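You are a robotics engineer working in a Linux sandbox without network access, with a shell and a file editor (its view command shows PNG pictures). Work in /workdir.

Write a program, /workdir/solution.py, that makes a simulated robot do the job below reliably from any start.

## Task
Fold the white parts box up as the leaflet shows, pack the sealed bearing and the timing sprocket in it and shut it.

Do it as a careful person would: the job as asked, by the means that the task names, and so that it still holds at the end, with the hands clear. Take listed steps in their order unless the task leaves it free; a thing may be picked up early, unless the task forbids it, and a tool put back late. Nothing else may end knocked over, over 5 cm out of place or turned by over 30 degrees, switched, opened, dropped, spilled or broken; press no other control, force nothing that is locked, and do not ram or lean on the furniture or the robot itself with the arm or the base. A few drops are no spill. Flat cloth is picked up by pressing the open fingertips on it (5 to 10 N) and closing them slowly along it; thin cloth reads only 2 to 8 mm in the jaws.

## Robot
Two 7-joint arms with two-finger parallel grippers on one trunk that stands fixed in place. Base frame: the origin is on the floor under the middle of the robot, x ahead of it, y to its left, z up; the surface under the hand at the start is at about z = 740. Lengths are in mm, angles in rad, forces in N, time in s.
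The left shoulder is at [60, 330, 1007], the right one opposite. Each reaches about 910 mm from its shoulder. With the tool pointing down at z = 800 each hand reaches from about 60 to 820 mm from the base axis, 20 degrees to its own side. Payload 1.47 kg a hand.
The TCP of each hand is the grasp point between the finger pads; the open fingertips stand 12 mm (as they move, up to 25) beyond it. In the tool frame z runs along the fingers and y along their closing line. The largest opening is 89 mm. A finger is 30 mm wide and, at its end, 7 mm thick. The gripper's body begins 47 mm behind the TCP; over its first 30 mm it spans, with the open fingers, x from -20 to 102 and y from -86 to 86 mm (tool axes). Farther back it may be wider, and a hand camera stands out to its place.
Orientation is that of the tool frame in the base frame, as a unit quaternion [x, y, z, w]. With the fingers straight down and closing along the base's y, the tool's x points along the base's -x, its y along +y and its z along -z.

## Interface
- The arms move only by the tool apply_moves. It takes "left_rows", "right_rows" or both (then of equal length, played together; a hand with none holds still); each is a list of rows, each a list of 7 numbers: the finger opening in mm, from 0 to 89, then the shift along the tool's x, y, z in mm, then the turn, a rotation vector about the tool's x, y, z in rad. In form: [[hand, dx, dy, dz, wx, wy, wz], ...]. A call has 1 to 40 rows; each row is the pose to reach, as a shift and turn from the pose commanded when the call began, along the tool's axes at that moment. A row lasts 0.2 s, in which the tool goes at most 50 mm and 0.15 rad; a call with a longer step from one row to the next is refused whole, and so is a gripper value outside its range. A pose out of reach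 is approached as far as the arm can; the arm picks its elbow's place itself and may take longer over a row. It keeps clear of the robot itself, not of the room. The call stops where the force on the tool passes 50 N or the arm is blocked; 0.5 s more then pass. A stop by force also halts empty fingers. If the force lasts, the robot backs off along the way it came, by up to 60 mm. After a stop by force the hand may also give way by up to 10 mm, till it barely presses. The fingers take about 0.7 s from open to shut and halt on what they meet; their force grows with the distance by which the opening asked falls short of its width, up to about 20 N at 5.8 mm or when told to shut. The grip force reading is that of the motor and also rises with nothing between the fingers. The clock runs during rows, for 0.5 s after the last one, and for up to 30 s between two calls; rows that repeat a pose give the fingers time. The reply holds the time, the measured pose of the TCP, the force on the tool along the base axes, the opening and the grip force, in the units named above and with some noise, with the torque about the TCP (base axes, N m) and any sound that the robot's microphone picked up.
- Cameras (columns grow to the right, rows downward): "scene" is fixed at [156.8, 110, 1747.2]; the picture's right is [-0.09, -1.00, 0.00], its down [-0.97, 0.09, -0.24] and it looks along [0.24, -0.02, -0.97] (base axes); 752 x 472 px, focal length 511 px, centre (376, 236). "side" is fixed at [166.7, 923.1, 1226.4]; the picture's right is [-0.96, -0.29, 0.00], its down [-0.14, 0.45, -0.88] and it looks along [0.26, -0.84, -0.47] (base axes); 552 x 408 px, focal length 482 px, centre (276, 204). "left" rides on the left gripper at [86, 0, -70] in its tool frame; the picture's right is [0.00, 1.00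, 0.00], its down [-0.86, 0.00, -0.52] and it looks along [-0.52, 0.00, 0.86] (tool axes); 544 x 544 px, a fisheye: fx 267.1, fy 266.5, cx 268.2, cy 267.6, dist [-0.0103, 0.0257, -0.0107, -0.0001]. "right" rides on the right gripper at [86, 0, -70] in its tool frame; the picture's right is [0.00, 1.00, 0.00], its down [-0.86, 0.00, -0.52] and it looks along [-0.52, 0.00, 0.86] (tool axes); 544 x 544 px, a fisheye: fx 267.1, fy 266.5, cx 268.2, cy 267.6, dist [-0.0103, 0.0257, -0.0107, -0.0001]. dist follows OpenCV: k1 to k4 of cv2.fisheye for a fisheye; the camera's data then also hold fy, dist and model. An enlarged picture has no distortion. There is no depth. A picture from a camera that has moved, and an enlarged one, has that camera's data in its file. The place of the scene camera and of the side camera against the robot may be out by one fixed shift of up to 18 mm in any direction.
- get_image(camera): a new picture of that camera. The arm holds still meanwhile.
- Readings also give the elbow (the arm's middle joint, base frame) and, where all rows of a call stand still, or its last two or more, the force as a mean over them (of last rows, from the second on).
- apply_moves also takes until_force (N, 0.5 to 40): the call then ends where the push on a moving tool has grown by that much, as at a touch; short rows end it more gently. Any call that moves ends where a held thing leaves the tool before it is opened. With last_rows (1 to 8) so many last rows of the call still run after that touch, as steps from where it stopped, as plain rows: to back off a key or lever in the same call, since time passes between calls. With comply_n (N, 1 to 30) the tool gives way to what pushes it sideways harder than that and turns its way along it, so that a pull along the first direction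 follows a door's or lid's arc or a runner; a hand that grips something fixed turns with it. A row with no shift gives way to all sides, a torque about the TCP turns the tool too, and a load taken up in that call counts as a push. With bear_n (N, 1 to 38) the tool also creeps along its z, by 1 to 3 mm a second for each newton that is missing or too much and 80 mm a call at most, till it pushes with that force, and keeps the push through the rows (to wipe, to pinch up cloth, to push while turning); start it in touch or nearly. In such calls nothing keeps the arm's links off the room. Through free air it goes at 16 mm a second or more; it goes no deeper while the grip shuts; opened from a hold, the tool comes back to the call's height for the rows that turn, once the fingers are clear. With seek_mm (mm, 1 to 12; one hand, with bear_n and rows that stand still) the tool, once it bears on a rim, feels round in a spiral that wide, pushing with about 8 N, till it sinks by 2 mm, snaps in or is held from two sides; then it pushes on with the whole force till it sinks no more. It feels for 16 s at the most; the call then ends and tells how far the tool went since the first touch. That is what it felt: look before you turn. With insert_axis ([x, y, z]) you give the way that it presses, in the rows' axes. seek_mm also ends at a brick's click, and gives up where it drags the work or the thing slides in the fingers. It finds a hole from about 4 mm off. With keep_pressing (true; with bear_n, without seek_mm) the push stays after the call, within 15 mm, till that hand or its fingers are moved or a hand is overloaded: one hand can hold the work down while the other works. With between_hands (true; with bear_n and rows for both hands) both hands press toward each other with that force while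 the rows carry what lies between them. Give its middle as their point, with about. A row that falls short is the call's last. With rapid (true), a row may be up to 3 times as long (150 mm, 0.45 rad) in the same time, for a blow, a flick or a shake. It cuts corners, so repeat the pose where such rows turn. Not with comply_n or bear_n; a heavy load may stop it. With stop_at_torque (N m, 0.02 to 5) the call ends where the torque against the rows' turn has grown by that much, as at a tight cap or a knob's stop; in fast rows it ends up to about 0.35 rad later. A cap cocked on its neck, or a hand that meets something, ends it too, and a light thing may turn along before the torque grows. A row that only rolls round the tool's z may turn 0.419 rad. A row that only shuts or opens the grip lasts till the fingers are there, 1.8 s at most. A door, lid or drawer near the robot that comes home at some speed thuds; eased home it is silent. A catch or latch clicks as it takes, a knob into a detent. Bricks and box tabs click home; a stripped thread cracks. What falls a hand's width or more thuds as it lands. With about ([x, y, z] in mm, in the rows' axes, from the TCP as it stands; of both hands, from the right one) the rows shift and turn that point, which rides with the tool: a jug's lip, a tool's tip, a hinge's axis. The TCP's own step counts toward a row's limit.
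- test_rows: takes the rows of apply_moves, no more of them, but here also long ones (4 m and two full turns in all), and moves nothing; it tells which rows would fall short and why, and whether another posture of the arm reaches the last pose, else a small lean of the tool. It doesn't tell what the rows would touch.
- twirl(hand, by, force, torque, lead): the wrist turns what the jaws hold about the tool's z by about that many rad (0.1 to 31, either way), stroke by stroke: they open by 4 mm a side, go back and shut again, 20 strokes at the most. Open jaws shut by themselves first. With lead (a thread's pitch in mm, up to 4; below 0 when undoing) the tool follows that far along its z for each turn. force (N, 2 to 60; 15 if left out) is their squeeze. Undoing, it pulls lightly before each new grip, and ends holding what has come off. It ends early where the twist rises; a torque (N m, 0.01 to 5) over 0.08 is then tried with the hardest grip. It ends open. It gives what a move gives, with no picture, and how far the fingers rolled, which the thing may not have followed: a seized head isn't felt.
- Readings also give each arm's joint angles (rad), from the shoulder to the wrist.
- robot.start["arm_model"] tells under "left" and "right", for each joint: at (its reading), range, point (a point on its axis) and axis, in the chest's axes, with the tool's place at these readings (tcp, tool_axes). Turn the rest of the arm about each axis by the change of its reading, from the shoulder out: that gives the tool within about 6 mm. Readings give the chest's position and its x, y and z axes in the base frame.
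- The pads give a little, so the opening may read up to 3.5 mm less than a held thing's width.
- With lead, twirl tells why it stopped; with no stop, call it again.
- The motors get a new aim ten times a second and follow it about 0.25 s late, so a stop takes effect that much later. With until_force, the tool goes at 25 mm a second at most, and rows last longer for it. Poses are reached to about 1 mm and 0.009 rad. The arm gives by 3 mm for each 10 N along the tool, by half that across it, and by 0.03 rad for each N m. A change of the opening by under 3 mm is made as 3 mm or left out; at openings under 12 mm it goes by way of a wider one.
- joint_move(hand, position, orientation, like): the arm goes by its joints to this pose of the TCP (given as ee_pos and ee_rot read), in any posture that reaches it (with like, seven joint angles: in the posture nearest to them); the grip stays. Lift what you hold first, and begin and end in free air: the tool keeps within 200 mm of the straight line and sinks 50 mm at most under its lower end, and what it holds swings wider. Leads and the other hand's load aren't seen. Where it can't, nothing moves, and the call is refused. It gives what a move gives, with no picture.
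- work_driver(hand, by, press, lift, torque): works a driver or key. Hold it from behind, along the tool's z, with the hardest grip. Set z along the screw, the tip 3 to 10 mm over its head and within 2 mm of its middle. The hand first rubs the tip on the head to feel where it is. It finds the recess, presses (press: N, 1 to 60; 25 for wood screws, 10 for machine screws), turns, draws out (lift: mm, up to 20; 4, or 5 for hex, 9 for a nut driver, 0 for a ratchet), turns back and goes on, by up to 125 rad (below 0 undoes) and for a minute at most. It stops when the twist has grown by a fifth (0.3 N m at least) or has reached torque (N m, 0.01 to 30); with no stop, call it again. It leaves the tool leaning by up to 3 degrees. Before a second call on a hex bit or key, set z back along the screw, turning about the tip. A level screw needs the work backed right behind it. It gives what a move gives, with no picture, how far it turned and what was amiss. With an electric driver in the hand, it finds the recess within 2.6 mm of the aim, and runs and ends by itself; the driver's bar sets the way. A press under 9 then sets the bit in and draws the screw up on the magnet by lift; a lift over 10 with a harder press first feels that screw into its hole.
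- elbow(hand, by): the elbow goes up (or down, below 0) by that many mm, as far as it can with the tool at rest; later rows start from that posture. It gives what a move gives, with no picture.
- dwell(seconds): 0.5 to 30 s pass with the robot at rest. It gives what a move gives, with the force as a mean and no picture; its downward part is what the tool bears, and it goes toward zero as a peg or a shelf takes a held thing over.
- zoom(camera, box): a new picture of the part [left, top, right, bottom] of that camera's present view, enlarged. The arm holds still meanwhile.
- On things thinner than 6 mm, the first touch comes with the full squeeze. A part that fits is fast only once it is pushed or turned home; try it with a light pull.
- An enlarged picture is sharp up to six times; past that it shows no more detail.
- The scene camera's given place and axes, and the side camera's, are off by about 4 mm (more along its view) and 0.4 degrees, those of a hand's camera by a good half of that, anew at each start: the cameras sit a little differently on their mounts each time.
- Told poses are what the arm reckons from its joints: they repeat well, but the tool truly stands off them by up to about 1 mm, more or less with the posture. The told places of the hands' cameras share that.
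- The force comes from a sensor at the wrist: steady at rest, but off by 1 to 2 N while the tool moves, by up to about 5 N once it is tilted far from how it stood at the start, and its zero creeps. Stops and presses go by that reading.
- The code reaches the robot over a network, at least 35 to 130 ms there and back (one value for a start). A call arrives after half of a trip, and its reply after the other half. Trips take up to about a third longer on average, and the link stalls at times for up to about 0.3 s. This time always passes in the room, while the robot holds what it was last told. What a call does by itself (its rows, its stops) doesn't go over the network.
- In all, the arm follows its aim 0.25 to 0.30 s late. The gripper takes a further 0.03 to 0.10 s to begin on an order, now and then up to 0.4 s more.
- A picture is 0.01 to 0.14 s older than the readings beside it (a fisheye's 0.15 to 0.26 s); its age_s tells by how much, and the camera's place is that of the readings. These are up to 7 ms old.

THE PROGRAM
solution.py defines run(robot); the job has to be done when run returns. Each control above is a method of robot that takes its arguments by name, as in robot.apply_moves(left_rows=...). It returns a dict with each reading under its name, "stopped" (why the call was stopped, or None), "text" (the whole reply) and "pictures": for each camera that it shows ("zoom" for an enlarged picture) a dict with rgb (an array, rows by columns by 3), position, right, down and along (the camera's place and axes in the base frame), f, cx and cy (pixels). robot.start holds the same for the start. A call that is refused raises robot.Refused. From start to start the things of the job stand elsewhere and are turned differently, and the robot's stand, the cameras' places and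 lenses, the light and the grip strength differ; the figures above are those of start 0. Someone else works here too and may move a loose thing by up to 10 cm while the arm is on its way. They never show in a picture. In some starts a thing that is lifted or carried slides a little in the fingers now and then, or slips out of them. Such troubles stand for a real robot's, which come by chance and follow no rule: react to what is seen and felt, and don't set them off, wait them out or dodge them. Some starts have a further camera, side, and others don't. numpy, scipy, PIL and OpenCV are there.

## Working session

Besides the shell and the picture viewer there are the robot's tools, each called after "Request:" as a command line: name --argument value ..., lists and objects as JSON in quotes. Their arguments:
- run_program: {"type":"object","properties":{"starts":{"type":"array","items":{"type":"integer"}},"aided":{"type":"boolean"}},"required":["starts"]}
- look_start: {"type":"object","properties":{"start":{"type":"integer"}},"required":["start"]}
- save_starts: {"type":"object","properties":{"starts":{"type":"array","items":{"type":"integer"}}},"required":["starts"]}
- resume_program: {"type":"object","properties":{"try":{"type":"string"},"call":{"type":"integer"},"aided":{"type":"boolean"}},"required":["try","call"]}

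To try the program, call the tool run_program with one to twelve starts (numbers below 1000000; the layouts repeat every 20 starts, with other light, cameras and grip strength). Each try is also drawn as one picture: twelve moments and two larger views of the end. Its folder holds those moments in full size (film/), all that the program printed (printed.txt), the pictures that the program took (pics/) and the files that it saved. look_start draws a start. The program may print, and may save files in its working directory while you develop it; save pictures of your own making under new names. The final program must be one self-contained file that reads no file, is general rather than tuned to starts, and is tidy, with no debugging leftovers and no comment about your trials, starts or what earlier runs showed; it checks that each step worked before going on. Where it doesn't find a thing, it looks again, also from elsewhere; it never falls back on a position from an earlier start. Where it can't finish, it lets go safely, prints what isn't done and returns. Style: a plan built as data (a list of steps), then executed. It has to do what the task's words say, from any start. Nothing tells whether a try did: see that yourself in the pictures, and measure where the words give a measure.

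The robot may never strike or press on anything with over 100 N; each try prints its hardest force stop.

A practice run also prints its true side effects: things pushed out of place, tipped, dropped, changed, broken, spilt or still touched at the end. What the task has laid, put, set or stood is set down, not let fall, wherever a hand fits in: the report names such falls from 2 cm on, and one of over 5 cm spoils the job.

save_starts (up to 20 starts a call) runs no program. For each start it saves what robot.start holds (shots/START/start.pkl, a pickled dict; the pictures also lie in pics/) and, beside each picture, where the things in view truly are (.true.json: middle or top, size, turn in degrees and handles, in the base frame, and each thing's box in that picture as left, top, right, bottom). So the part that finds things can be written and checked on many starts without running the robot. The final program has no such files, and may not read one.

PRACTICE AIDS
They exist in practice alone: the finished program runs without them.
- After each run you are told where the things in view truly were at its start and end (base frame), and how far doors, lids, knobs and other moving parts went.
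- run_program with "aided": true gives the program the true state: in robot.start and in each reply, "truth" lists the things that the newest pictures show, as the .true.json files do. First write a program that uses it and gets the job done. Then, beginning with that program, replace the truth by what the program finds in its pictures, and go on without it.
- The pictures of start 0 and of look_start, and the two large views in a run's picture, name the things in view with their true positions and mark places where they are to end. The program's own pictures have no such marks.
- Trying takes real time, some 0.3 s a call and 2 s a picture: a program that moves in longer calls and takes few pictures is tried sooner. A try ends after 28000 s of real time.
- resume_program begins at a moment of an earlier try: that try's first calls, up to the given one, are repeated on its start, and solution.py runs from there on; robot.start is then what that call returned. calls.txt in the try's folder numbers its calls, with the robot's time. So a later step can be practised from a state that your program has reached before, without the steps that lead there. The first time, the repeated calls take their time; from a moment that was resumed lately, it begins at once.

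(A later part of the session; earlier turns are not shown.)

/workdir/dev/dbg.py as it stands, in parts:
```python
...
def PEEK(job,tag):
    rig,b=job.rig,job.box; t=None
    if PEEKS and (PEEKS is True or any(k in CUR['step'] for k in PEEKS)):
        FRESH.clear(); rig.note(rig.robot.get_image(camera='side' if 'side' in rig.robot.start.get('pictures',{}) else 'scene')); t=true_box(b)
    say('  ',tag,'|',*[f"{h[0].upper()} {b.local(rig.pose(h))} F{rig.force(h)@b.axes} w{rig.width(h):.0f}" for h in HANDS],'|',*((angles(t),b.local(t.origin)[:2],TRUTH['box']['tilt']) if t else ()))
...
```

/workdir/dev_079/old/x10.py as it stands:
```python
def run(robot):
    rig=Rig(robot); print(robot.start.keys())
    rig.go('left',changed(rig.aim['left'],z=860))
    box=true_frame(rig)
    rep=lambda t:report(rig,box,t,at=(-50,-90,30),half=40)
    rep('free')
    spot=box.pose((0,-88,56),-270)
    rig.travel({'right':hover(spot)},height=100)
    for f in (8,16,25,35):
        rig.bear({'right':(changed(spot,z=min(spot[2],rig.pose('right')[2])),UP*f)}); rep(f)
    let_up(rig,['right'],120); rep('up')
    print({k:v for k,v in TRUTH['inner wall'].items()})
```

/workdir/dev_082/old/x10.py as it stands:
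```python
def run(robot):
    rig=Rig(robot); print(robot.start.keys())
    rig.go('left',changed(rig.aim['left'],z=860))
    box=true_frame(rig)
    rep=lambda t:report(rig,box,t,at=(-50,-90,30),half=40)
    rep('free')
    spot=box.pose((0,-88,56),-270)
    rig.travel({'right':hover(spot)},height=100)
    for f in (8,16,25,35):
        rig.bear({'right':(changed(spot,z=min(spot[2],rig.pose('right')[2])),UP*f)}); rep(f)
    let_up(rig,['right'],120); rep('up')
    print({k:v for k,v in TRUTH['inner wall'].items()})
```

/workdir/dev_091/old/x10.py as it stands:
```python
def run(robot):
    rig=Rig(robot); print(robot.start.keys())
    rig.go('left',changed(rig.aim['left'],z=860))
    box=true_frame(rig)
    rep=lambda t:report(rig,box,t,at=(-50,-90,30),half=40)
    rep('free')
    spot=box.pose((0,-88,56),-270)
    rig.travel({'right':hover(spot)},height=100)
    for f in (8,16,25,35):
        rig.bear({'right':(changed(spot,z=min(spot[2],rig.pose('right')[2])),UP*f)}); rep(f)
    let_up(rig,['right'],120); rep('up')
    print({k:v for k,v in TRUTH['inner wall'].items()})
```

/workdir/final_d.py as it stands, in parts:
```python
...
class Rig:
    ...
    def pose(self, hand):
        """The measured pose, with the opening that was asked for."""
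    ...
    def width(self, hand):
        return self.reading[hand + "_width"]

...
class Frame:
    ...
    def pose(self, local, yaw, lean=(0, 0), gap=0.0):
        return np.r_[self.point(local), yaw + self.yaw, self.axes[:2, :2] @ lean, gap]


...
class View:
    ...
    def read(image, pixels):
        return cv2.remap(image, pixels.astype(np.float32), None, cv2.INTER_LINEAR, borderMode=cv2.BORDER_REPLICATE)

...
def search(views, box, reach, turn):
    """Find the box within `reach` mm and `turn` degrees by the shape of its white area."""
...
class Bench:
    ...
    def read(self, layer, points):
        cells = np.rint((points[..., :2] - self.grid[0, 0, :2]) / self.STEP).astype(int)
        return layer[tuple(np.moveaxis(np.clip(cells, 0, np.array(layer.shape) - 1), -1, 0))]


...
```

```bash
cd /workdir/dev; cat ops.py; ls ../runs/097_start137 ../runs/098_start80; tail -30 ../runs/098_start80/printed.txt
```

```text
# ---------------------------------------------------------------- touching the card

MOST_GIVE = 32.0    # an arm that is kept much farther than this from its aim counts as blocked


def lowest_corner(pose):
    """How far the lowest corner of the shut fingers lies under the middle of their end."""
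    return np.abs(orientation(pose)[2, :2]) @ [FINGER, 4.6]


def hover(pose, height=10.0):
    return shifted(pose, UP * (height + lowest_corner(pose)))


def press_down(rig, spots, force=26.0):
    """From just above its spot, each hand presses straight down on the card."""
    rig.move({hand: [hover(spot, -2.5)] for hand, spot in spots.items()}, speed=25.0, rest=2)
    force = min(force, *(MOST_GIVE / np.linalg.norm(rig.give(hand, UP)) for hand in spots))
    wants = {hand: (changed(hover(spot, 0), z=rig.pose(hand)[2]), UP * force) for hand, spot in spots.items()}
    if rig.bear(wants, speed=30.0, within=0.12 * force + 1) > 0.4 * force + 1:
        raise Failed("the card is not where the hand presses")


def ease_off(rig, hand, height):
    """Rise slowly from the card, so that what the hand has tipped up settles gently."""
    rig.go(hand, rig.pose(hand), shifted(rig.pose(hand), UP * height), speed=40.0)


class Crease:
    """A hinge line on the bench, and a shut hand that works on its panel with its narrow side."""

    def __init__(self, rig, box, hand, yaw, at, out, length):
        self.rig, self.box, self.hand, self.yaw = rig, box, hand, yaw
        self.at, self.out, self.length = vec(*at, 0), vec(*out, 0), length
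        self.bench = 0.0    # the height at which this hand has felt the bench

    def pose(self, away, z, force=(0, 0)):
        """The finger's leading edge so far from the hinge and so high, when it bears `force`."""
        pose = self.box.pose(self.at + self.out * (away + FINGER) + UP * z, self.yaw)
        return shifted(pose, -self.rig.give(self.hand, self.push(*force)))

    def ready(self):
        return self.pose(self.length + 6, 8)

    def push(self, outward, upward):
        return self.box.axes @ self.out * outward + UP * upward

    def where(self):
        offset = self.box.local(self.rig.pose(self.hand)) - self.at
        return offset @ self.out - FINGER, offset[2]

    def felt(self):
        force = self.rig.force(self.hand) @ self.box.axes
        return force @ self.out, force[2]

    def touch(self):
        """Feel for the bench, then for the card's edge just above it, and tell where that is."""
        self.rig.go(self.hand, *(self.pose(self.length + 7, z) for z in np.linspace(2.4, -1.8, 7)), speed=25.0, rest=2)
        self.bench = self.where()[1] if self.felt()[1] > 0.9 else 0.3    # none is felt beyond its rim
        LOG('bench', self.bench, np.array(self.felt()))
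        if self.bench > 2.0:
            raise Failed("the finger stands on the card instead of beside it")
        z = self.bench + 1
        for away in self.length + vec(5, 2, -1.5, -3.5, -5.5, -7.5, -9.5):
            self.rig.go(self.hand, self.pose(away, z), speed=15.0, rest=2)
            outward, upward = self.felt()
            LOG('feel', away - self.length, z, np.array(self.where()), np.array(self.felt()))
            if outward > 1.3 + 1.5 * max(0, upward):
                return self.where()[0]
            z += np.clip(self.bench + 1 - self.where()[1], -1, 0.5)
        raise Failed("the card's edge is not where it was seen")

    def bite(self, edge, force):
        """With the fingertips down on the bench, push against the card's edge, and tell where it is."""
        self.rig.go(self.hand, self.pose(edge + 1.5, self.where()[1]), self.pose(edge + 1.5, self.bench - 1),
                    self.pose(edge - 2.5, self.bench - 1), speed=10.0, rest=2)
        LOG('seat', np.array(self.where()), np.array(self.felt()))
        self.rig.bear({self.hand: (self.pose(*self.where()), self.push(force, 2.0))}, speed=8.0, within=1.2)
        LOG('bite', np.array(self.where()), np.array(self.felt()))
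        return self.where()[0]

    def prise(self, force, upto=46, sag=0.0):
        """Lift the panel's edge off the bench by friction, far enough for the crease to set."""
        rig, hand, length = self.rig, self.hand, self.length

        def arc(degrees):
            cos, sin = np.cos(np.radians(degrees)), np.sin(np.radians(degrees))
            reach = length - sag * min(1, degrees / 20) ** 2 - 4 * (degrees / upto) ** 2
            return shifted(start, self.push(reach * cos - length, reach * sin + min(2, degrees / 2)))
        for more in (1.0, 1.15, 1.3):
            edge = self.touch()
            LOG('touch', np.array(self.where()), np.array(self.felt()))
            edge = self.bite(edge, 0.75 * force * more)
            rig.go(hand, shifted(rig.aim[hand], UP * 5), speed=3.0)
            rig.go(hand, self.pose(edge + 2.5, 4), speed=10.0)
            edge = self.bite(edge + 0.5, force * more)
            start = rig.aim[hand]
            angles = np.r_[np.degrees(np.arange(1, 11) / length), np.linspace(630 / length, upto, 20)]
            rig.go(hand, *map(arc, angles), speed=30.0, rest=2)
            LOG('prise', edge - length, np.array(self.where()), np.array(self.felt()))
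            if self.felt()[0] > 2.0:
                self.at += self.out * (edge + 1 - length)
                return
            rig.go(hand, self.pose(length + 6, self.where()[1]), self.ready(), speed=50.0)
        raise Failed("the card's edge slid off the finger")

    def swing(self, angles, force):
        """Carry a prised edge through these angles by friction, bearing on it with an even force."""
        def arc(degrees):
            cos, sin = np.cos(np.radians(degrees)), np.sin(np.radians(degrees))
            return self.pose(reach * cos + sin, 1.5 + reach * sin - cos, (force * cos, force * sin))
        away, z = self.where()
        reach = np.hypot(away, z - 1.5)
        for last, angle in zip(angles, angles[1:]):
            self.rig.go(self.hand, *map(arc, np.linspace(last, angle, 4)[1:]), speed=50.0, rest=2)
            borne = np.dot(self.felt(), (np.cos(np.radians(angle)), np.sin(np.radians(angle))))
            LOG('swing', angle, reach, borne, np.array(self.where()), np.array(self.felt()))
            if borne < 1.0:
                raise Failed("the card's edge slid off the finger")
            reach += 0.2 * (borne - force)

    def fold_over(self, degrees, hold, aside=(0, 0, 0), force=4.5):
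        """Get behind the raised panel, push it over, keep it there for a while and ease it back."""
        rig, hand, length = self.rig, self.hand, self.length

        def arc(degrees):
            cos, sin = np.cos(np.radians(degrees)), np.sin(np.radians(degrees))
            bear = force * sin, -force * cos * (degrees > 90)
            if degrees <= 90:
                return self.pose(length * cos + 1.5 * sin, max(3.5, 1.5 + length * sin - 13), bear)
            return self.pose((length - 13) * cos + 1.5 * sin, 1.5 + (length - 13) * sin - 1.5 * cos, bear)
        rig.go(hand, self.pose(length + 3, self.where()[1]), self.pose(length + 3, 3.5), speed=50.0)
        self.at += aside
        rig.go(hand, *map(arc, np.linspace(20, degrees, 24)), speed=50.0, rest=2)
        LOG('over', degrees, np.array(self.where()), np.array(self.felt()))
        rig.wait(hold)
        rig.go(hand, *map(arc, np.linspace(degrees, 0.45 * degrees - 10, 9)), speed=80.0)


def forward(degrees):
    """The direction of a front panel that is folded this far in all, in the box's axes."""
    return vec(0, -np.cos(np.radians(degrees)), np.sin(np.radians(degrees)))


def backward(degrees):
    """The same for a back panel."""
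    return forward(180 - degrees)


def on_inner_wall(wall, roll, reach):
    """A point of the inner wall's outer face; `roll` is the sum of the two folds at the wall's top."""
    return (vec(0, -91.5, 1.5) + 51.1 * forward(wall) + 6.9 * forward(wall + 0.58 * roll)
            + reach * forward(wall + roll) - 1.5 * forward(wall + roll + 90))


def on_back(reach, *folds):
    """A point of the outer face of the back wall, the lid or the flap, given the folds up to it."""
    angles = np.cumsum(folds)
    hinge = sum((length * backward(angle) for length, angle in zip((51.1, 173.4), angles[:-1])), vec(0, 91.5, 1.5))
    return hinge + reach * backward(angles[-1]) + 1.5 * backward(angles[-1] - 90)


def from_behind(box, point, lean=50):
    """The left hand, leaning back, with the leading edge of its fingertips at this point."""
    return box.pose(point + 4.6 * backward(-lean), 180, (0, lean))


def from_front(box, point, lean, gap, finger=1):
    """The right hand, leaning to the front, with its upper (1) or lower (-1) fingertip at this point."""
    middle = point - finger * gap / 2 * backward(lean) + finger_rise(gap) * backward(lean - 90)
    return box.pose(middle, -180, (0, -lean), gap)
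../runs/097_start137:
calls.txt
film
film.png
last.pkl
log.txt
looks.pkl
pics
printed.txt
solution.py
state.pkl

../runs/098_start80:
calls.txt
film
film.png
pics
printed.txt
solution.py
{'left_ee_pos': [447.2, 52.1, 770.3], 'left_contact_force': [1.0, -1.3, 24.4], 'left_mean force': [1.2, -1.4, 24.5], 'left_torque': [0.2, -0.1, -0.0], 'left_width': 0.0, 'left_gripper_force': 21.1, 'right_ee_pos': [450.5, -81.2, 772.6], 'right_contact_force': [0.8, -2.3, -6.7], 'right_mean force': [1.0, -2.1, -6.5], 'right_torque': [-0.1, -0.0, 0.0], 'right_width': 16.4, 'right_gripper_force': 17.9}
scene [('', 1, [449.0, 7.0, 743.0]), ('front wall', 89.1, [451.0, -84.0, 769.0]), ('inner wall', 98.5, [451.0, -74.0, 772.0]), ('wall top', 73.4, [451.0, -81.0, 796.0]), ('left front ear', 89.6, [394.0, -82.0, 769.0]), ('right front ear', 89.6, [509.0, -80.0, 769.0]), ('left back ear', 90.2, [389.0, 94.0, 767.0]), ('right back ear', 88.8, [505.0, 98.0, 767.0]), ('back wall', 0.7, [446.0, 125.0, 741.0]), ('left side', 89.7, [363.0, 6.0, 768.0]), ('right side', 89.8, [536.0, 10.0, 768.0])]
side [('', 1, [449.0, 7.0, 743.0]), ('front wall', 89.1, [451.0, -84.0, 769.0]), ('inner wall', 98.5, [451.0, -74.0, 772.0]), ('wall top', 73.3, [451.0, -81.0, 796.0]), ('left front ear', 89.6, [394.0, -82.0, 769.0]), ('right front ear', 89.6, [508.0, -80.0, 769.0]), ('left back ear', 90.2, [389.0, 94.0, 767.0]), ('right back ear', 88.8, [505.0, 98.0, 767.0]), ('back wall', 0.7, [446.0, 125.0, 741.0]), ('left side', 89.7, [363.0, 6.0, 768.0]), ('right side', 89.8, [536.0, 10.0, 768.0])]
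left [('', 1, [449.0, 7.0, 743.0]), ('front wall', 89.1, [451.0, -84.0, 769.0]), ('inner wall', 98.5, [451.0, -74.0, 772.0]), ('wall top', 73.3, [451.0, -81.0, 796.0]), ('left front ear', 89.6, [394.0, -82.0, 769.0]), ('right front ear', 89.6, [508.0, -79.0, 769.0]), ('left back ear', 90.2, [389.0, 94.0, 767.0]), ('right back ear', 88.8, [505.0, 98.0, 767.0]), ('back wall', 0.7, [446.0, 125.0, 741.0]), ('left side', 89.7, [363.0, 6.0, 768.0]), ('right side', 89.8, [536.0, 10.0, 768.0])]
right [('', 1, [449.0, 7.0, 743.0]), ('front wall', 89.2, [451.0, -84.0, 769.0]), ('inner wall', 98.5, [451.0, -74.0, 772.0]), ('wall top', 73.3, [451.0, -81.0, 796.0]), ('left front ear', 89.6, [394.0, -82.0, 769.0]), ('right front ear', 89.6, [508.0, -79.0, 769.0]), ('left back ear', 90.2, [389.0, 94.0, 767.0]), ('right back ear', 88.8, [505.0, 98.0, 767.0]), ('back wall', 0.7, [446.0, 125.0, 741.0]), ('left side', 89.7, [363.0, 6.0, 768.0]), ('right side', 89.8, [536.0, 10.0, 768.0])]
```

```bash
cd /workdir/runs; sed -n 370,384p 090_start80/calls.txt | cut -c1-330; echo; grep -n -i "stop" 096_start137/calls.txt | cut -c1-300 | head; cat 096_start137/printed.txt | tail -20
```

```text
370 654.5 s apply_moves
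371 657.3 s apply_moves
372 659.5 s apply_moves
373 661.1 s apply_moves
374 662.5 s apply_moves
375 664.0 s apply_moves
376 665.8 s apply_moves
377 667.9 s apply_moves
378 669.3 s apply_moves
379 670.3 s apply_moves
380 671.1 s apply_moves
381 673.3 s apply_moves
382 674.8 s apply_moves
383 675.6 s apply_moves
384 677.2 s apply_moves

The box is folded, packed and shut.
```

```bash
cd /workdir/runs; grep -n -i "TROUBLE" -B14 -A6 090_start80/log.txt | cut -c1-330 | head -80; cat /workdir/dev/dbg.py | head -120
```

```text
178-   bear [-6.   3.4  8.6]
179-   bear [-4.5  4.8  4.6]
180-   bear [-4.7  2.7  4.2]
181-   roll | L [-0.1 38.7  7.1] F[ 4.3 -2.6 21.9] w0 R [  -0.4 -122.7   45.7] F[-0.9 -1.1  0.8] w33 |
182-   roll | L [-0.2 38.8  7.1] F[ 4.3 -2.4 22.2] w0 R [ -0.7 -81.2  50.6] F[-0.3 -2.1 -0.2] w33 |
183-   roll | L [-0.3 38.9  7. ] F[ 2.3 -1.6 23.1] w0 R [  0.5 -71.3  28.6] F[ 0.4 -0.7  2.9] w49 |
184-   roll | L [-0.4 38.9  7. ] F[ 2.4 -1.6 23.1] w0 R [  0.1 -74.2  23.4] F[-0.5  0.1  3. ] w38 |
185-   roll | L [-0.4 38.9  7. ] F[ 2.4 -2.  23. ] w0 R [ -0.2 -77.7  21.3] F[-0.5  0.1  3.7] w30 |
186-   roll | L [-0.4 38.9  7. ] F[ 2.2 -1.5 23.2] w0 R [  0.1 -77.7  19.1] F[-0.8 -1.7  2.2] w30 |
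187-   roll | L [-0.4 38.9  7. ] F[ 1.9 -1.6 23.3] w0 R [ -0.5 -77.1   6.1] F[-0.8  2.3  0.7] w30 |
188-   roll | L [-0.7 38.8  6.9] F[ 2.2 -1.6 23. ] w0 R [ -0.5 -82.8   6.6] F[-1.8 -2.7  0.5] w18 |
189-   roll | L [-0.8 39.   7.4] F[ 1.1 -0.9 24.5] w0 R [ -1.  -83.5   8.9] F[ 0.7 -2.8 -6.7] w16 |
190-  MSG stopped in row 3 (left hand): the force on the tool passed its limit at 50 N (the readings are from after the stop); the commanded pose is now the measured one
191-  FAIL right [ -0.6 -83.3   8.6] [ 450.5  -77.3  748.6 -178.6    0.2   -5.    18.4] [ 0.1  0.4 -0.8] [ 1.   0.3 -0.4  2.3  0.4  0.5  0.2]
192:TROUBLE roll the inner wall down till its tabs click : a move was cut short (stopped in row 3 (left hand): the force on the tool passed its limit at 50 N (the readings are from after the stop); the commanded pose is now the measured one)
193-   true [447.3   0.1   1.1] S-=85 S+=85 Ef-=88 Ef+=88 Eb-=90 Eb+?87 F=51 T=57 I=53 b[  72.5 -270.6    9. ] s[-183.8 -180.6   10. ] tilt 0
194-   seen [447.4   0.5   1.1] S-=86 S+=85 Ef-=89 Ef+=89 Eb-=89 Eb+=87 F=48 T=45 I=52 W+=1 agree 0.86
195-   VISION ERR [ 0.   0.4 -0. ] {'T': -12}
196-   parts b[  71.1 -271.3] s[-186.1 -182.8] []
197-   confirm 0.80 moved 0.3
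198-   bear [-6.1  4.6  7.3]


import pickle,zlib
np.set_printoptions(precision=1, suppress=True, linewidth=220)
SCORES={}; TRUTH={}; FRESH=set(); REC=[]; STATE={}; CUR={'step':'','job':None}
TN={'near side':'left side','far side':'right side','near front ear':'left front ear','far front ear':'right front ear','near back ear':'left back ear','far back ear':'right back ear','front wall':'front wall','wall top':'wall top','inner wall':'inner wall','back wall':'back wall','lid':'lid','near wing':'left lid wing','far wing':'right lid wing','flap':'lid flap'}
SHORT=dict(zip(TN,'S- S+ Ef- Ef+ Eb- Eb+ F T I B L W- W+ P'.split()))
PN={'bearing':'sealed bearing','sprocket':'timing sprocket'}
OUT=[]
def say(*a,loud=False):
    t=' '.join(f'{x:.1f}' if isinstance(x,float) else str(x) for x in a)
    with open('log.txt','a') as f: f.write(t+'\n')
    if loud: print(t[:200])
def LOG(tag,*a):
    if tag=='STEP':
        CUR['step']=a[0]; say(f"== {a[0]} t={CUR['job'].rig.reading['clock']:.0f} call={CUR['calls']}"); snapshot()
    elif tag=='TROUBLE': say('TROUBLE',CUR['step'],':',*a,loud=True)
    else: say('  ',tag,*a)
def snapshot():
    j=CUR['job']
    STATE[CUR['step']]=(CUR['calls'],zlib.compress(pickle.dumps(dict(aim=j.rig.aim,he=j.rig.height_error,zero=j.rig.zero,clicks=j.rig.clicks,cams={h:(c.mount,c.tint) for h,c in j.cameras.items()},box=j.box and j.box.numbers(),spot=j.spot and j.spot.numbers(),parts=j.parts,tabs=j.tabs_home,packed=j.packed,bench=j.bench and (j.bench.inside.clip(-100,100).astype(np.int8),j.bench.room.clip(0,120).astype(np.int8))))))
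    pickle.dump(STATE,open('state.pkl','wb'))
_note=Rig.note; _check=Rig.check; _jinit=Job.__init__; _views=Job.views; _track=track; _confirm=Job.confirm; _survey=survey; _cal=calibrate; _look=Job.look
CUR['calls']=0
def note(s,r):
    CUR['calls']+=1
    for l in r.get('text','').split('\n'):
        if l and not l.startswith(('clock','left_','right_','chest','stops so far','left joints','right joints','taken')) and 'as was asked' not in l and 'f, cx and cy' not in l: say('  MSG',l[:200])
    tr=r.get('truth')
    if tr and r.get('pictures'):
        if isinstance(tr,dict): tr=tr['things']
        for t in tr:
            n=t['name'].replace('white parts box','').strip() or 'box'
            TRUTH[n]=t; FRESH.add(n)
    return _note(s,r)
def check(s,r,hands):
    try: _check(s,r,hands)
    except Failed:
        b=CUR['job'].box
        for h in hands: say('  FAIL',h,b.local(s.pose(h)) if b else '',s.pose(h),s.force(h),np.array(s.reading[h+'_joint angles']))
        raise
def jinit(s,robot):
    _jinit(s,robot); CUR['job']=s
    if 'RESUME' in globals():
        import base64
        step,(calls,d)=pickle.loads(base64.b64decode(RESUME)); d=pickle.loads(zlib.decompress(d)); CUR['calls']=calls
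        s.rig.aim,s.rig.zero,s.rig.clicks,s.parts=d['aim'],d['zero'],d['clicks'],d['parts']
        s.rig.height_error.update(d.get('he',{}))
        for h,(m,t) in d['cams'].items(): s.cameras[h].mount[:]=m; s.cameras[h].tint=t
        s.box=Box.of(d['box']); s.spot=Box.of(d['spot'])
        k=[p.what for p in PLAN].index(globals().get('FROM',step)); del PLAN[:k]; s.bench=Bench.__new__(Bench); s.bench.grid=bench_grid((500,0),(440,720),4,TABLE_Z); s.bench.inside,s.bench.room=(x.astype(float) for x in d['bench']); s.packed=d['packed'] if isinstance(d['packed'],dict) else {k:k in d['packed'] for k in PARTS}; s.tabs_home=d.get('tabs',False)
    if 'UNTIL' in globals(): del PLAN[[p.what for p in PLAN].index(UNTIL)+1:]
def true_box(old):
    T=TRUTH
    if 'box' not in FRESH: return None
    yaw=T['box']['yaw']
    n=[(k,p) for k,p in {'front wall':(0,-91.5),'back wall':(0,91.5),'left side':(-86.5,0),'right side':(86.5,0)}.items() if k in FRESH]
    ax=[np.degrees(np.arctan2(T[k]['axis'][1],T[k]['axis'][0])) for k,_ in n]
    ax=[(a-yaw+45)%90-45+yaw for a in ax]; yaw=np.mean(ax+[yaw])
    o=np.mean([np.array(T[k]['pivot'][:2])-rot_z(yaw)[:2,:2]@p for k,p in n]+[T['box']['centre'][:2]],0)
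    return Box(*o,yaw,{k:T[v]['now'] if v in FRESH else old.folds[k] for k,v in TN.items()})
def angles(b,fresh=True):
    return ' '.join(f"{SHORT[k]}{'=' if TN[k] in FRESH or not fresh else '?'}{b.folds[k]:.0f}" for k in TN if abs(b.folds[k])>.6)
def views(s,hands=HANDS):
    FRESH.clear(); v=_views(s,hands); t=s.box and true_box(s.box)
    REC.append(dict(step=CUR['step'],t=s.rig.reading['clock'],hands=list(hands),pics=[dict(x.picture,rgb=cv2.imencode('.png',np.asarray(x.picture['rgb']))[1]) for x in v],mounts=[x.mount.copy() for x in v],tints=[x.camera.tint for x in v],
        box=s.box and s.box.numbers(),true=t and t.numbers(),fresh=[k for k in TN if TN[k] in FRESH],parts={k:TRUTH[n]['centre'] for k,n in PN.items() if n in FRESH},kind=''))
    with open('looks.pkl','ab') as f:
        if len(REC)>1: pickle.dump(REC[-2],f)
    return v
def track(views,box,before,expected):
    REC[-1].update(kind='look',expected=expected,before=before)
    b=_track(views,box,before,expected); t=true_box(box.folded(expected))
    if t:
        say('   true',t.numbers()[:3],angles(t),*[f"{k[0]}{t.local(TRUTH[n]['centre'])}" for k,n in PN.items() if n in FRESH],'tilt',TRUTH['box']['tilt'])
        if USE_TRUTH: return t
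    if b:
        say('   seen',b.numbers()[:3],angles(b,False),f'agree {agreement(views,b):.2f}')
        if t:
            e=(b.numbers()-t.numbers()); bad={SHORT[k]:round(x) for k,x in zip(NAMES[1:],e[3:]) if abs(x)>4 and TN[k] in FRESH}
            if bad or abs(e[:3]).max()>2: say('   VISION ERR',e[:3],bad)
    else: say('   LOST')
    with open('last.pkl','wb') as f: pickle.dump(REC[-1],f)
    return b
def confirm(s,hands,*more):
    v=s.views(hands); REC[-1]['kind']='confirm'; a=agreement(v,s.box); t=true_box(s.box)
    moved=t and np.linalg.norm(t.origin-s.box.origin)
    say('   confirm',f'{a:.2f}','moved',moved)
    s.views=lambda hands: v
    try: _confirm(s,hands,*more)
    finally: del s.views
def after(f):
    def g(job):
        f(job); t=true_box(job.box); say('   got',job.box.numbers()[:3],'true',t and t.numbers()[:3],'spot',job.spot.origin[0],job.parts,*[c.mount for c in job.cameras.values()])
        if USE_TRUTH and t: job.box=t
    return g
for p in PLAN:
    if p.act in (survey,calibrate): p.act=after(p.act)
def PEEK(job,tag):
    rig,b=job.rig,job.box; t=None
    if PEEKS and (PEEKS is True or any(k in CUR['step'] for k in PEEKS)):
        FRESH.clear(); rig.note(rig.robot.get_image(camera='side' if 'side' in rig.robot.start.get('pictures',{}) else 'scene')); t=true_box(b)
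    say('  ',tag,'|',*[f"{h[0].upper()} {b.local(rig.pose(h))} F{rig.force(h)@b.axes} w{rig.width(h):.0f}" for h in HANDS],'|',*((angles(t),b.local(t.origin)[:2],TRUTH['box']['tilt']) if t else ()))
def look(s,*a):
    _look(s,*a); say('   parts',*[f"{k[0]}{s.box.local(np.r_[p,0])[:2]}" for k,p in s.parts.items()],[k for k in s.packed if s.packed[k]])
Job.look=look; Rig.note=note; Rig.check=check; Job.__init__=jinit; Job.views=views; Job.confirm=confirm
_run=run
def run(robot):
    try:
        _run(robot)
        if globals().get('HOLD'): CUR['job'].rig.wait(30); CUR['job'].rig.wait(30)
    finally:
        with open('looks.pkl','ab') as f:
            if REC: pickle.dump(REC[-1],f)
        say('END t=',CUR['job'].rig.reading['clock'])
```

```bash
cd /workdir/dev; cat mk; cat x10.py; cat ../solution.py | head -20; grep -n "roll |" ../runs/09[0-5]*/log.txt | wc -l
```

```text
#!/usr/bin/env python3
# mk [-r RUNDIR 'step words'] [NAME=value ...]
import sys,glob,os,pickle,base64
os.chdir('/workdir/dev'); a=sys.argv[1:]; pre='USE_TRUTH=False\nPEEKS=False\n'
if a and a[0]=='-r':
    st=pickle.load(open(f'/workdir/runs/{a[1]}/state.pkl','rb'))
    k=[x for x in st if a[2] in x][0]; pre+='RESUME=%r\n'%base64.b64encode(pickle.dumps((k,st[k]))).decode(); print(a[1],k,'call',st[k][0]); a=a[3:]
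extra=[x for x in a if x.endswith('.py')]
pre+=''.join(x+'\n' for x in a if x not in extra)
open('../solution.py','w').write(''.join(open(f).read() for f in ('core.py','model.py','eyes.py','ops.py','job.py'))+'\n'+pre+''.join(open(f).read() for f in ['dbg.py']+extra))

def probe(job, where):
    rig, box, side = job.rig, job.box, SIDES[where]
    crease = Crease(rig, box, "left", 0, (82 * side, 236), (side, 0), 44.3)
    hold = box.pose((-48 * side, 220, CARD), -270, (0, -24))
    job.reach({"left": crease.ready(), "right": hover(hold)})
    def one(away, tag):
        rig.go("left", crease.pose(away, 10), speed=40.0, rest=2)
        out=[]
        for z in (5, 3.5, 2.4, 1.2, 0, -1.8):
            rig.go("left", crease.pose(away, z), speed=25.0, rest=2)
            out.append(f"{z}:{crease.where()[1]:.1f}/{crease.felt()[1]:.1f}")
        say(tag, away - 44.3, *out, rig.pose('left'), np.array(rig.reading['left_joint angles']), np.array(rig.reading['left_torque'])*10)
        if away - 44.3 < 8:
            for cam in ('left','scene'): rig.note(rig.robot.get_image(camera=cam))
        rig.go("left", crease.pose(away, 10), speed=40.0)
    one(44.3 + 7, 'free')
    press_down(rig, {"right": hold})
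    for d in (7, 15, 30, 50, -10):
        one(44.3 + d, 'held')
    rig.rise(["left"], 150)
    ease_off(rig, "right", 70)
for p in PLAN:
    if p.what == 'fold the near wing': p.act = probe
import numpy as np
def run(robot):
    print({k:np.round(v,1).tolist() for k,v in robot.start.items() if k.endswith(('pos','force','width','torque'))})
    for c in ('scene','side','left','right'):
        try: r=robot.get_image(camera=c)
        except Exception as e: print(c,'none'); continue
        t=r['truth']; t=t['things'] if isinstance(t,dict) else t
        print(c,[(x['name'][16:],x.get('now',x.get('tilt')),x['centre']) for x in t if 'now' in x and abs(x['now'])>.3 or x['name'].endswith('box')])
178
```

```bash
cd /workdir/runs; python3 - <<'E'
import glob,re
for f in sorted(glob.glob('0[89]*_start*/log.txt')):
    L=open(f).read().split('\n')
    i=[k for k,l in enumerate(L) if l.startswith('== roll')]
    if not i: continue
    out=[]
    for l in L[i[0]+1:]:
        if l.startswith('=='): break
        m=re.search(r'roll \|.* R \[(.*?)\] F\[(.*?)\] w(\d+)',l)
        if m:
            p=[float(x) for x in m[1].split()]; F=[float(x) for x in m[2].split()]
            out.append(f"{m[3]}({F[2]:.0f})")
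        elif 'MSG' in l and 'heard' in l: out.append('click')
        elif 'TROUBLE' in l: out.append('TROUBLE')
        elif 'MSG' in l: out.append('MSG')
    print(f.split('/')[0],' '.join(out[5:]))
E
```

```text
080_start47 30(4) 33(3) 15(5) 9(2) 14(1) 14(0) 9(2) click 9(27)
080_start48 28(2) 32(1) 15(4) 9(4) 14(-0) 14(-1) 9(-0) 9(25) click
080_start53 30(2) 30(1) 33(0) 16(0) 9(2) 14(-0) 14(-0) 10(-0) click 9(22)
080_start55 30(3) 33(1) 15(2) 9(4) 14(-1) 14(-0) 9(-0) click 9(24)
080_start56 28(3) 30(2) 17(5) 9(8) 14(1) 14(0) 9(0) click 9(23)
080_start80 28(3) 32(2) 15(5) 9(4) 14(0) 14(0) 10(0) 10(24) click
080_start82 28(4) 30(3) 33(1) 15(2) 9(-0) 14(-0) 14(-0) 9(-0) click 9(22)
080_start89 31(3) 35(2) 14(4) 9(2) 14(1) 14(0) 9(0) 9(24) click
080_start90 29(4) 32(-0) 25(-0) 16(-5) 18(-0) 14(-0) 9(3) 14(-0) 14(-0) click 9(-0) 9(24)
080_start93 30(3) 31(4) 16(4) 9(5) 14(0) 14(0) 10(0) 9(23) click
080_start94 30(3) 33(1) 18(0) 9(5) 14(0) 14(-0) 9(-0) click 9(29)
080_start99 30(4) 33(1) 16(0) 9(2) 14(-0) 14(0) 9(0) click 9(24)
082_start55 30(2) 29(3) 33(-0) 15(2) 9(3) 14(-0) 14(-0) 10(-0) click 9(25)
082_start57 30(3) 34(1) 15(3) 9(2) 14(0) 14(0) 9(0) 9(24) click
082_start58 30(2) 30(3) 33(-0) 15(1) 9(2) 14(-0) 14(-0) 9(-0) click 9(24)
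082_start59 30(4) 34(1) 16(-0) 9(2) 14(-0) 14(-0) 9(-0) click 9(24)
082_start61 35(16) 45(26) 44(21) 43(5) 52(6) 50(9) 47(4) 54(7) 48(10) 46(1) 53(6) 47(10) 45(4) 53(4) 47(10) 44(3) TROUBLE 33(0) 33(1) 50(3) 38(3) MSG 29(4) 31(2) 31(1) 18(1) 16(-5) 18(0) 14(2) 9(0) 14(0) 14(0) 9(-0) click 9(30)
082_start62 32(2) 35(0) 16(1) 9(4) 14(-0) 14(-0) 9(0) 9(22) click
082_start63 34(10) 43(12) 41(10) 38(0) 46(7) 42(10) 40(-0) 47(7) 42(10) 41(-1) 48(8) 43(9) 39(2) 48(7) 42(9) 38(1) TROUBLE 33(1) 33(2) 50(5) MSG 38(5) 30(3) 30(2) 33(1) 15(2) 9(2) click 14(0) 14(-0) 10(0) 9(28)
082_start65 30(4) 33(2) 15(4) 9(6) 14(0) 14(0) 9(0) click 9(26)
082_start66 30(3) 33(1) 14(4) 9(2) 14(-0) 14(-0) 9(-0) click 9(21)
082_start80 30(3) 31(2) 16(5) 9(5) 14(-0) 14(-0) 10(0) click 10(24)
082_start89 30(5) 30(4) 33(1) 14(4) 9(3) 14(1) 14(1) 9(0) 9(25) click
082_start94 30(4) 30(1) 33(1) 19(0) 17(-6) 20(-0) 14(4) 9(2) 14(0) 14(-0) 9(-0) click 9(26)
084_start63 29(2) 30(3) 18(5) 16(-6) 18(-0) 14(0) 9(3) 14(-0) 14(-0) 9(-0) 9(24) click
085_start61 MSG MSG 29(1) 29(4) 32(1) 15(4) 9(3) 14(-0) 14(-0) click 10(-0) 9(28)
089_start63 30(1) 32(3) 20(5) 18(-5) 21(1) 14(3) 9(4) 14(-0) 14(-0) 10(-0) click 9(27)
090_start103 29(3) 32(2) 15(4) 9(3) 14(-0) 14(0) 9(0) click 9(24)
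090_start106 28(4) 31(2) 34(1) 15(3) 9(3) 14(0) 14(0) 9(-0) click 9(26)
090_start61 30(2) 33(2) 15(6) 9(5) 14(-0) 14(-0) 9(-0) click 9(29)
090_start80 30(2) 30(1) 18(0) 16(-7) MSG TROUBLE 33(-0) 33(-0) 50(0) 37(0) 29(-1) 30(-1) 32(-1) 14(-0) 9(-0) 14(-0) 14(-0) 10(-1) 10(26) click
090_start82 30(4) 33(1) 15(2) 9(2) 14(-0) 14(-0) 10(-0) click 9(24)
090_start89 30(2) 33(1) 14(4) 9(2) 14(0) 14(0) 9(0) 9(26) click
090_start94 30(1) 32(1) 17(1) 9(4) 14(-0) 14(-0) click 9(-0) 10(29)
090_start99 30(4) 30(3) 33(1) 15(2) 9(1) 14(0) 14(0) click 9(0) 9(23)
093_start120 29(4) 32(1) 15(1) 9(-0) 14(0) 14(-0) 10(0) click 10(25)
095_start120 29(3) 33(-0) 14(5) 9(4) 14(-0) 14(-0) 10(-0) click 10(26)
095_start78 28(3) 31(2) 34(2) 14(4) 9(4) 14(0) 14(1) 10(1) click 10(24)
095_start80 29(3) 32(1) 15(3) 10(3) 14(0) 14(-0) 10(0) click 10(22)
095_start90 30(3) 31(-1) 17(1) 9(4) 14(-0) 14(-0) 10(-0) click 9(24)
097_start135 30(3) 34(2) 15(3) 9(2) 14(0) 14(0) 9(0) click 9(24) 33(0) 33(0) 50(0) 38(0) 29(0) 29(0) 29(0) 14(0) 9(0) 14(0) 14(0) 10(0) 10(27) 33(0) 33(-0) 49(0) 38(0) 29(0) 29(0) 29(0) 14(3) 9(0) 14(0) 14(0) 10(0) 10(27)
097_start137 28(6) 30(4) 33(1) 17(2) 9(5) 14(0) 14(0) 9(0) 9(24) click
```

```bash
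cd /workdir/dev; cat > x11.py <<'E'

def probe(job):
    rig, box = job.rig, job.box
    def astride(z, lean, gap, span):
        return box.pose((0, -93 + span / 2, z), -180, (0, -lean), gap)
    rig.aim["right"] = astride(12, 9, 0, 22)
    rig.aim["left"] = rig.pose("left")
    rig.zero = {h: np.zeros(3) for h in HANDS}
    gap = rig.width("right")
    def go(*poses):
        for p in poses:
            try: rig.go("right", p, speed=30.0, rest=3)
            except Failed as e: say('STOP', e, loud=True)
            PEEK(job, 'roll')
    if VAR == 'A':
        go(astride(6, 0, gap + 2, gap), astride(6, 9, 0, gap - 8))
    if VAR == 'B':
        go(astride(9, 9, 0, 22), astride(9, 9, gap + 4, 22), astride(6, 0, gap + 4, gap), astride(6, 9, 0, gap - 8))
    go(astride(5, 0, 0, 11), astride(5, 0, 14, 12), astride(15, 0, 14, 12), astride(15, 0, 0, 11), astride(4, 0, 0, 11))
def run(robot):
    job = Job(robot); probe(job)
E
./mk -r 090_start80 'roll the' "VAR='A'" "PEEKS=True" x11.py
```

```text
090_start80 roll the inner wall down till its tabs click call 358
```

Request:
resume_program --try "090_start80" --call 378 --aided true

```text
start 80: the program ran to its end; ended at 681 s after 14 calls; force stops 1, the hardest at 50 N; side effects: parts carton is still touched; parts carton front is still touched; parts carton inner is still touched; picture: runs/099_start80/film.png
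truly, at the start (base frame, mm): white parts box middle [485.0, 130.0, 741.0], turned 24.0 degrees; sealed bearing middle [465.0, -147.0, 749.0], turned -23.0 degrees; white parts box inside top [484.0, 132.0, 743.0], turned 24.0 degrees; timing sprocket middle [294.0, -72.0, 750.0], turned 38.0 degrees; white parts box left front ear middle [429.0, -22.0, 741.0], turned to -0.0 degrees (shut 90.0, open 0.0); white parts box inner wall middle [555.0, -30.0, 741.0], turned to 0.0 degrees (shut 90.0, open 0.0); white parts box wall top middle [544.0, -4.0, 741.0], turned to -0.0 degrees (shut 90.0, open 0.0); white parts box back wall middle [438.0, 238.0, 741.0], turned to -0.0 degrees (shut 90.0, open 0.0); white parts box front wall middle [532.0, 23.0, 741.0], turned to -0.0 degrees (shut 90.0, open 0.0); white parts box right back ear middle [540.0, 282.0, 741.0], turned to 0.0 degrees (shut 90.0, open 0.0); white parts box lid middle [393.0, 340.0, 741.0], turned to 0.0 degrees (shut 90.0, open 0.0); white parts box right side middle [588.0, 175.0, 741.0], turned to 0.0 degrees (shut 90.0, open 0.0); white parts box left back ear middle [335.0, 192.0, 741.0], turned to 0.0 degrees (shut 90.0, open 0.0); white parts box left side middle [382.0, 85.0, 741.0], turned to 0.0 degrees (shut 90.0, open 0.0); white parts box right lid wing middle [485.0, 384.0, 741.0], turned to 0.0 degrees (shut 90.0, open 0.0); white parts box left lid wing middle [298.0, 302.0, 741.0], turned to 0.0 degrees (shut 90.0, open 0.0)
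truly, at the end (base frame, mm): white parts box middle [449.0, 8.0, 742.0], turned 1.0 degrees; sealed bearing middle [525.0, -269.0, 749.0], turned -23.0 degrees; white parts box inside top [449.0, 9.0, 743.0], turned 1.0 degrees; timing sprocket middle [267.0, -184.0, 750.0], turned 37.0 degrees; white parts box inner wall middle [450.0, -78.0, 769.0], turned to 100.4 degrees (shut 90.0, open 0.0); white parts box front wall middle [450.0, -84.0, 767.0], turned to 89.6 degrees (shut 90.0, open 0.0); white parts box wall top middle [450.0, -81.0, 793.0], turned to 80.0 degrees (shut 90.0, open 0.0); white parts box right front ear middle [508.0, -80.0, 767.0], turned to 89.6 degrees (shut 90.0, open 0.0); white parts box left back ear middle [389.0, 95.0, 768.0], turned to 90.0 degrees (shut 90.0, open 0.0); white parts box right back ear middle [506.0, 97.0, 767.0], turned to 88.6 degrees (shut 90.0, open 0.0); white parts box back wall middle [447.0, 125.0, 742.0], turned to -0.0 degrees (shut 90.0, open 0.0); white parts box left side middle [362.0, 6.0, 767.0], turned to 89.0 degrees (shut 90.0, open 0.0); white parts box right side middle [536.0, 9.0, 767.0], turned to 89.1 degrees (shut 90.0, open 0.0); white parts box lid middle [445.0, 237.0, 741.0], turned to 0.0 degrees (shut 90.0, open 0.0); white parts box left lid wing middle [343.0, 239.0, 742.0], turned to 0.0 degrees (shut 90.0, open 0.0); white parts box right lid wing middle [547.0, 242.0, 742.0], turned to 0.0 degrees (shut 90.0, open 0.0)
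truly, parts that move: white parts box left front ear turns from 90 (shut) to 0 (open) degrees: -0 at the start, -0 to -0 on the way, -0 at the end; white parts box inner wall turns from 90 (shut) to 0 (open) degrees: 0 at the start, 0 to 108.7 on the way, 100.4 at the end; white parts box wall top turns from 90 (shut) to 0 (open) degrees: -0 at the start, -0 to 80 on the way, 80 at the end; white parts box back wall turns from 90 (shut) to 0 (open) degrees: -0 at the start, -1 to 0.7 on the way, -0 at the end; white parts box front wall turns from 90 (shut) to 0 (open) degrees: -0 at the start, -0 to 89.9 on the way, 89.6 at the end; white parts box right back ear turns from 90 (shut) to 0 (open) degrees: 0 at the start, 0 to 88.8 on the way, 88.6 at the end; white parts box lid turns from 90 (shut) to 0 (open) degrees: 0 at the start, -0.2 to 0 on the way, 0 at the end; white parts box right side turns from 90 (shut) to 0 (open) degrees: 0 at the start, 0 to 89.8 on the way, 89.1 at the end
STOP a move was cut short (stopped in row 3 (left hand): the force on the tool passed its limit at 50 N (the readings are from after the stop); the commanded pose is now the measured one)
```

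```bash
cd /workdir/runs; cat 099_start80/log.txt | cut -c1-260; cd ../dev; ./mk -r 090_start80 'roll the' "VAR='B'" "PEEKS=True" x11.py
```

```text
  MSG stopped in row 3 (left hand): the force on the tool passed its limit at 50 N (the readings are from after the stop); the commanded pose is now the measured one
  FAIL right [ -0.  -84.    8.5] [ 451.1  -78.   748.5 -178.6    0.2   -5.    18.4] [ 0.2  0.7 -0.8] [ 1.   0.3 -0.4  2.3  0.4  0.5  0.2]
STOP a move was cut short (stopped in row 3 (left hand): the force on the tool passed its limit at 50 N (the readings are from after the stop); the commanded pose is now the measured one)
   roll | L [-0.4 39.3  7.7] F[0.1 0.4 0. ] w0 R [ -0.  -84.    8.5] F[ 0.2  0.7 -0.8] w19 | S-=90 S+=90 Ef-?89 Ef+=90 Eb-=90 Eb+=89 F=89 T=77 I=91 [-2.  -0.2] 0
   roll | L [ 0.1 38.3  9. ] F[-0.5 -0.9  3.9] w0 R [ -0.1 -86.5   8.4] F[-1.3  4.5  5.4] w14 | S-=89 S+=89 Ef-?89 Ef+=90 Eb-=90 Eb+=89 F=89 T=71 I=103 B=-1 [-1.6 -0.6] 1
   roll | L [-1.  39.5  7.4] F[-0.8  0.1  1. ] w0 R [  0.2 -88.2   7.7] F[-2.2 -1.8  5.7] w9 | S-=89 S+=89 Ef-?89 Ef+=90 Eb-=90 Eb+=89 F=90 T=72 I=109 [-1. -0.] 0
   roll | L [-0.6 39.2  7.4] F[-0.3 -0.4  1. ] w0 R [ -0.4 -87.1   5.3] F[-0.5  0.  -0.3] w14 | S-=89 S+=89 Ef-?89 Ef+=90 Eb-=90 Eb+=89 F=90 T=77 I=102 [-1.  -0.2] 0
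   roll | L [-0.6 39.2  7.4] F[-0.  -0.6  0.9] w0 R [ -0.5 -87.1  14.6] F[-0.5  0.  -0.7] w14 | S-=89 S+=89 Ef-?89 Ef+=90 Eb-=90 Eb+=89 F=90 T=78 I=101 [-1.  -0.2] 0
   roll | L [-0.7 39.4  7.5] F[-0.3  0.3  1.4] w0 R [ -0.6 -87.2  14.4] F[-0.  -1.  -0.5] w9 | S-=89 S+=89 Ef-?89 Ef+=90 Eb-=90 Eb+=89 F=90 T=79 I=101 [-1.   1.4] 0
   roll | L [-0.9 39.2  7.4] F[-0.  -0.4  0.4] w0 R [ -0.2 -86.9  14.3] F[-9.  -5.8 24.1] w9 | S-=89 S+=89 Ef-?89 Ef+=90 Eb-=90 Eb+=89 F=90 T=80 I=100 [-0.8  1.6] 0
090_start80 roll the inner wall down till its tabs click call 358
```

Request:
resume_program --try "090_start80" --call 378 --aided true

```text
start 80: the program ran to its end; ended at 685 s after 18 calls; force stops 0; side effects: parts carton is still touched; parts carton front is still touched; parts carton inner is still touched; picture: runs/100_start80/film.png
truly, at the start (base frame, mm): white parts box middle [485.0, 130.0, 741.0], turned 24.0 degrees; sealed bearing middle [465.0, -147.0, 749.0], turned -23.0 degrees; white parts box inside top [484.0, 132.0, 743.0], turned 24.0 degrees; timing sprocket middle [294.0, -72.0, 750.0], turned 38.0 degrees; white parts box left front ear middle [429.0, -22.0, 741.0], turned to -0.0 degrees (shut 90.0, open 0.0); white parts box inner wall middle [555.0, -30.0, 741.0], turned to 0.0 degrees (shut 90.0, open 0.0); white parts box wall top middle [544.0, -4.0, 741.0], turned to -0.0 degrees (shut 90.0, open 0.0); white parts box back wall middle [438.0, 238.0, 741.0], turned to -0.0 degrees (shut 90.0, open 0.0); white parts box front wall middle [532.0, 23.0, 741.0], turned to -0.0 degrees (shut 90.0, open 0.0); white parts box right back ear middle [540.0, 282.0, 741.0], turned to 0.0 degrees (shut 90.0,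 open 0.0); white parts box lid middle [393.0, 340.0, 741.0], turned to 0.0 degrees (shut 90.0, open 0.0); white parts box right side middle [588.0, 175.0, 741.0], turned to 0.0 degrees (shut 90.0, open 0.0); white parts box left back ear middle [335.0, 192.0, 741.0], turned to 0.0 degrees (shut 90.0, open 0.0); white parts box left side middle [382.0, 85.0, 741.0], turned to 0.0 degrees (shut 90.0, open 0.0); white parts box right lid wing middle [485.0, 384.0, 741.0], turned to 0.0 degrees (shut 90.0, open 0.0); white parts box left lid wing middle [298.0, 302.0, 741.0], turned to 0.0 degrees (shut 90.0, open 0.0)
truly, at the end (base frame, mm): white parts box middle [449.0, 7.0, 741.0], turned 1.0 degrees; sealed bearing middle [525.0, -269.0, 749.0], turned -23.0 degrees; white parts box inside top [449.0, 9.0, 743.0], turned 1.0 degrees; timing sprocket middle [267.0, -184.0, 750.0], turned 37.0 degrees; white parts box inner wall middle [451.0, -78.0, 769.0], turned to 101.4 degrees (shut 90.0, open 0.0); white parts box front wall middle [451.0, -85.0, 767.0], turned to 90.0 degrees (shut 90.0, open 0.0); white parts box wall top middle [451.0, -81.0, 793.0], turned to 79.0 degrees (shut 90.0, open 0.0); white parts box right front ear middle [508.0, -80.0, 767.0], turned to 89.6 degrees (shut 90.0, open 0.0); white parts box left back ear middle [388.0, 94.0, 767.0], turned to 90.2 degrees (shut 90.0, open 0.0); white parts box right back ear middle [505.0, 97.0, 767.0], turned to 88.8 degrees (shut 90.0, open 0.0); white parts box back wall middle [446.0, 124.0, 741.0], turned to 0.0 degrees (shut 90.0, open 0.0); white parts box left side middle [362.0, 5.0, 767.0], turned to 89.1 degrees (shut 90.0, open 0.0); white parts box right side middle [536.0, 9.0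, 767.0], turned to 89.2 degrees (shut 90.0, open 0.0); white parts box lid middle [444.0, 236.0, 741.0], turned to -0.0 degrees (shut 90.0, open 0.0); white parts box left lid wing middle [342.0, 237.0, 742.0], turned to 0.0 degrees (shut 90.0, open 0.0); white parts box right lid wing middle [546.0, 242.0, 742.0], turned to 0.0 degrees (shut 90.0, open 0.0)
truly, parts that move: white parts box left front ear turns from 90 (shut) to 0 (open) degrees: -0 at the start, -0 to -0 on the way, -0 at the end; white parts box inner wall turns from 90 (shut) to 0 (open) degrees: 0 at the start, 0 to 108.6 on the way, 101.4 at the end; white parts box wall top turns from 90 (shut) to 0 (open) degrees: -0 at the start, -0 to 79 on the way, 79 at the end; white parts box back wall turns from 90 (shut) to 0 (open) degrees: -0 at the start, -0 to 0.7 on the way, 0 at the end; white parts box front wall turns from 90 (shut) to 0 (open) degrees: -0 at the start, -0 to 90 on the way, 90 at the end; white parts box right back ear turns from 90 (shut) to 0 (open) degrees: 0 at the start, 0 to 88.8 on the way, 88.8 at the end; white parts box lid turns from 90 (shut) to 0 (open) degrees: 0 at the start, 0 to 0 on the way, -0 at the end; white parts box right side turns from 90 (shut) to 0 (open) degrees: 0 at the start, 0 to 89.8 on the way, 89.2 at the end
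```

```bash
cd /workdir/runs; cat 100_start80/log.txt | cut -c1-260
```

```text
   roll | L [-0.8 39.   6.9] F[ 1.3 -1.3 23.5] w0 R [ -0.9 -83.6   7. ] F[-0.3 -2.6 -5.1] w16 | S-=90 S+=90 Ef-?89 Ef+=90 Eb-=90 Eb+=89 F=89 T=73 I=99 [-0.2  1.2] 0
   roll | L [-0.8 39.1  6.9] F[ 1.5 -1.5 23.3] w0 R [ -1.3 -82.6   7.3] F[-0.3  2.  -0.8] w20 | S-=90 S+=90 Ef-?89 Ef+=90 Eb-=90 Eb+=89 F=89 T=74 I=94 [-0.4  1.2] 0
   roll | L [-0.8 39.1  6.9] F[ 1.7 -1.5 23.4] w0 R [ -0.2 -83.4   7. ] F[-1.4  3.1  2.1] w20 | S-=90 S+=90 Ef-?89 Ef+=90 Eb-=90 Eb+=89 F=89 T=78 I=91 [-0.4  1.2] 0
   roll | L [-0.9 38.9  6.9] F[ 1.4 -2.  23.2] w0 R [ -0.2 -84.9   7. ] F[-0.6  9.7  2.1] w14 | S-=89 S+=89 Ef-?89 Ef+=90 Eb-=90 Eb+=89 F=90 T=70 I=109 [-0.6  1. ] 0
   roll | L [-0.9 38.7  6.9] F[ 2.3 -2.3 22.7] w0 R [  0.  -87.4   6.8] F[-2.4  0.6  3. ] w9 | S-=89 S+=89 Ef-?89 Ef+=90 Eb-=90 Eb+=89 F=90 T=72 I=108 [-0.6  1. ] 0
   roll | L [-0.9 38.7  6.9] F[ 2. -2. 23.] w0 R [ -0.3 -87.5   4.9] F[-0.4  0.  -0.3] w14 | S-=89 S+=89 Ef-?89 Ef+=90 Eb-=90 Eb+=89 F=90 T=77 I=102 [-0.6  1. ] 0
   roll | L [-1.  38.7  6.9] F[ 1.7 -2.  23. ] w0 R [ -0.6 -87.5  15.1] F[-0.5 -0.1 -0.6] w14 | S-=89 S+=89 Ef-?89 Ef+=90 Eb-=90 Eb+=89 F=90 T=77 I=102 [-0.6  1. ] 0
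   roll | L [-1.  38.8  6.9] F[ 1.8 -1.8 23.3] w0 R [ -0.1 -87.4  15.1] F[ 1.6 -0.1 -0.6] w10 | S-=89 S+=89 Ef-?89 Ef+=90 Eb-=90 Eb+=89 F=90 T=78 I=102 [-0.6  1. ] 0
   roll | L [-1.1 38.8  6.9] F[ 2.4 -2.1 22.3] w0 R [ -0.2 -87.3  14.9] F[-9.1 -6.  24.2] w10 | S-=89 S+=89 Ef-?89 Ef+=90 Eb-=90 Eb+=89 F=90 T=79 I=102 [-0.6  1. ] 0
```

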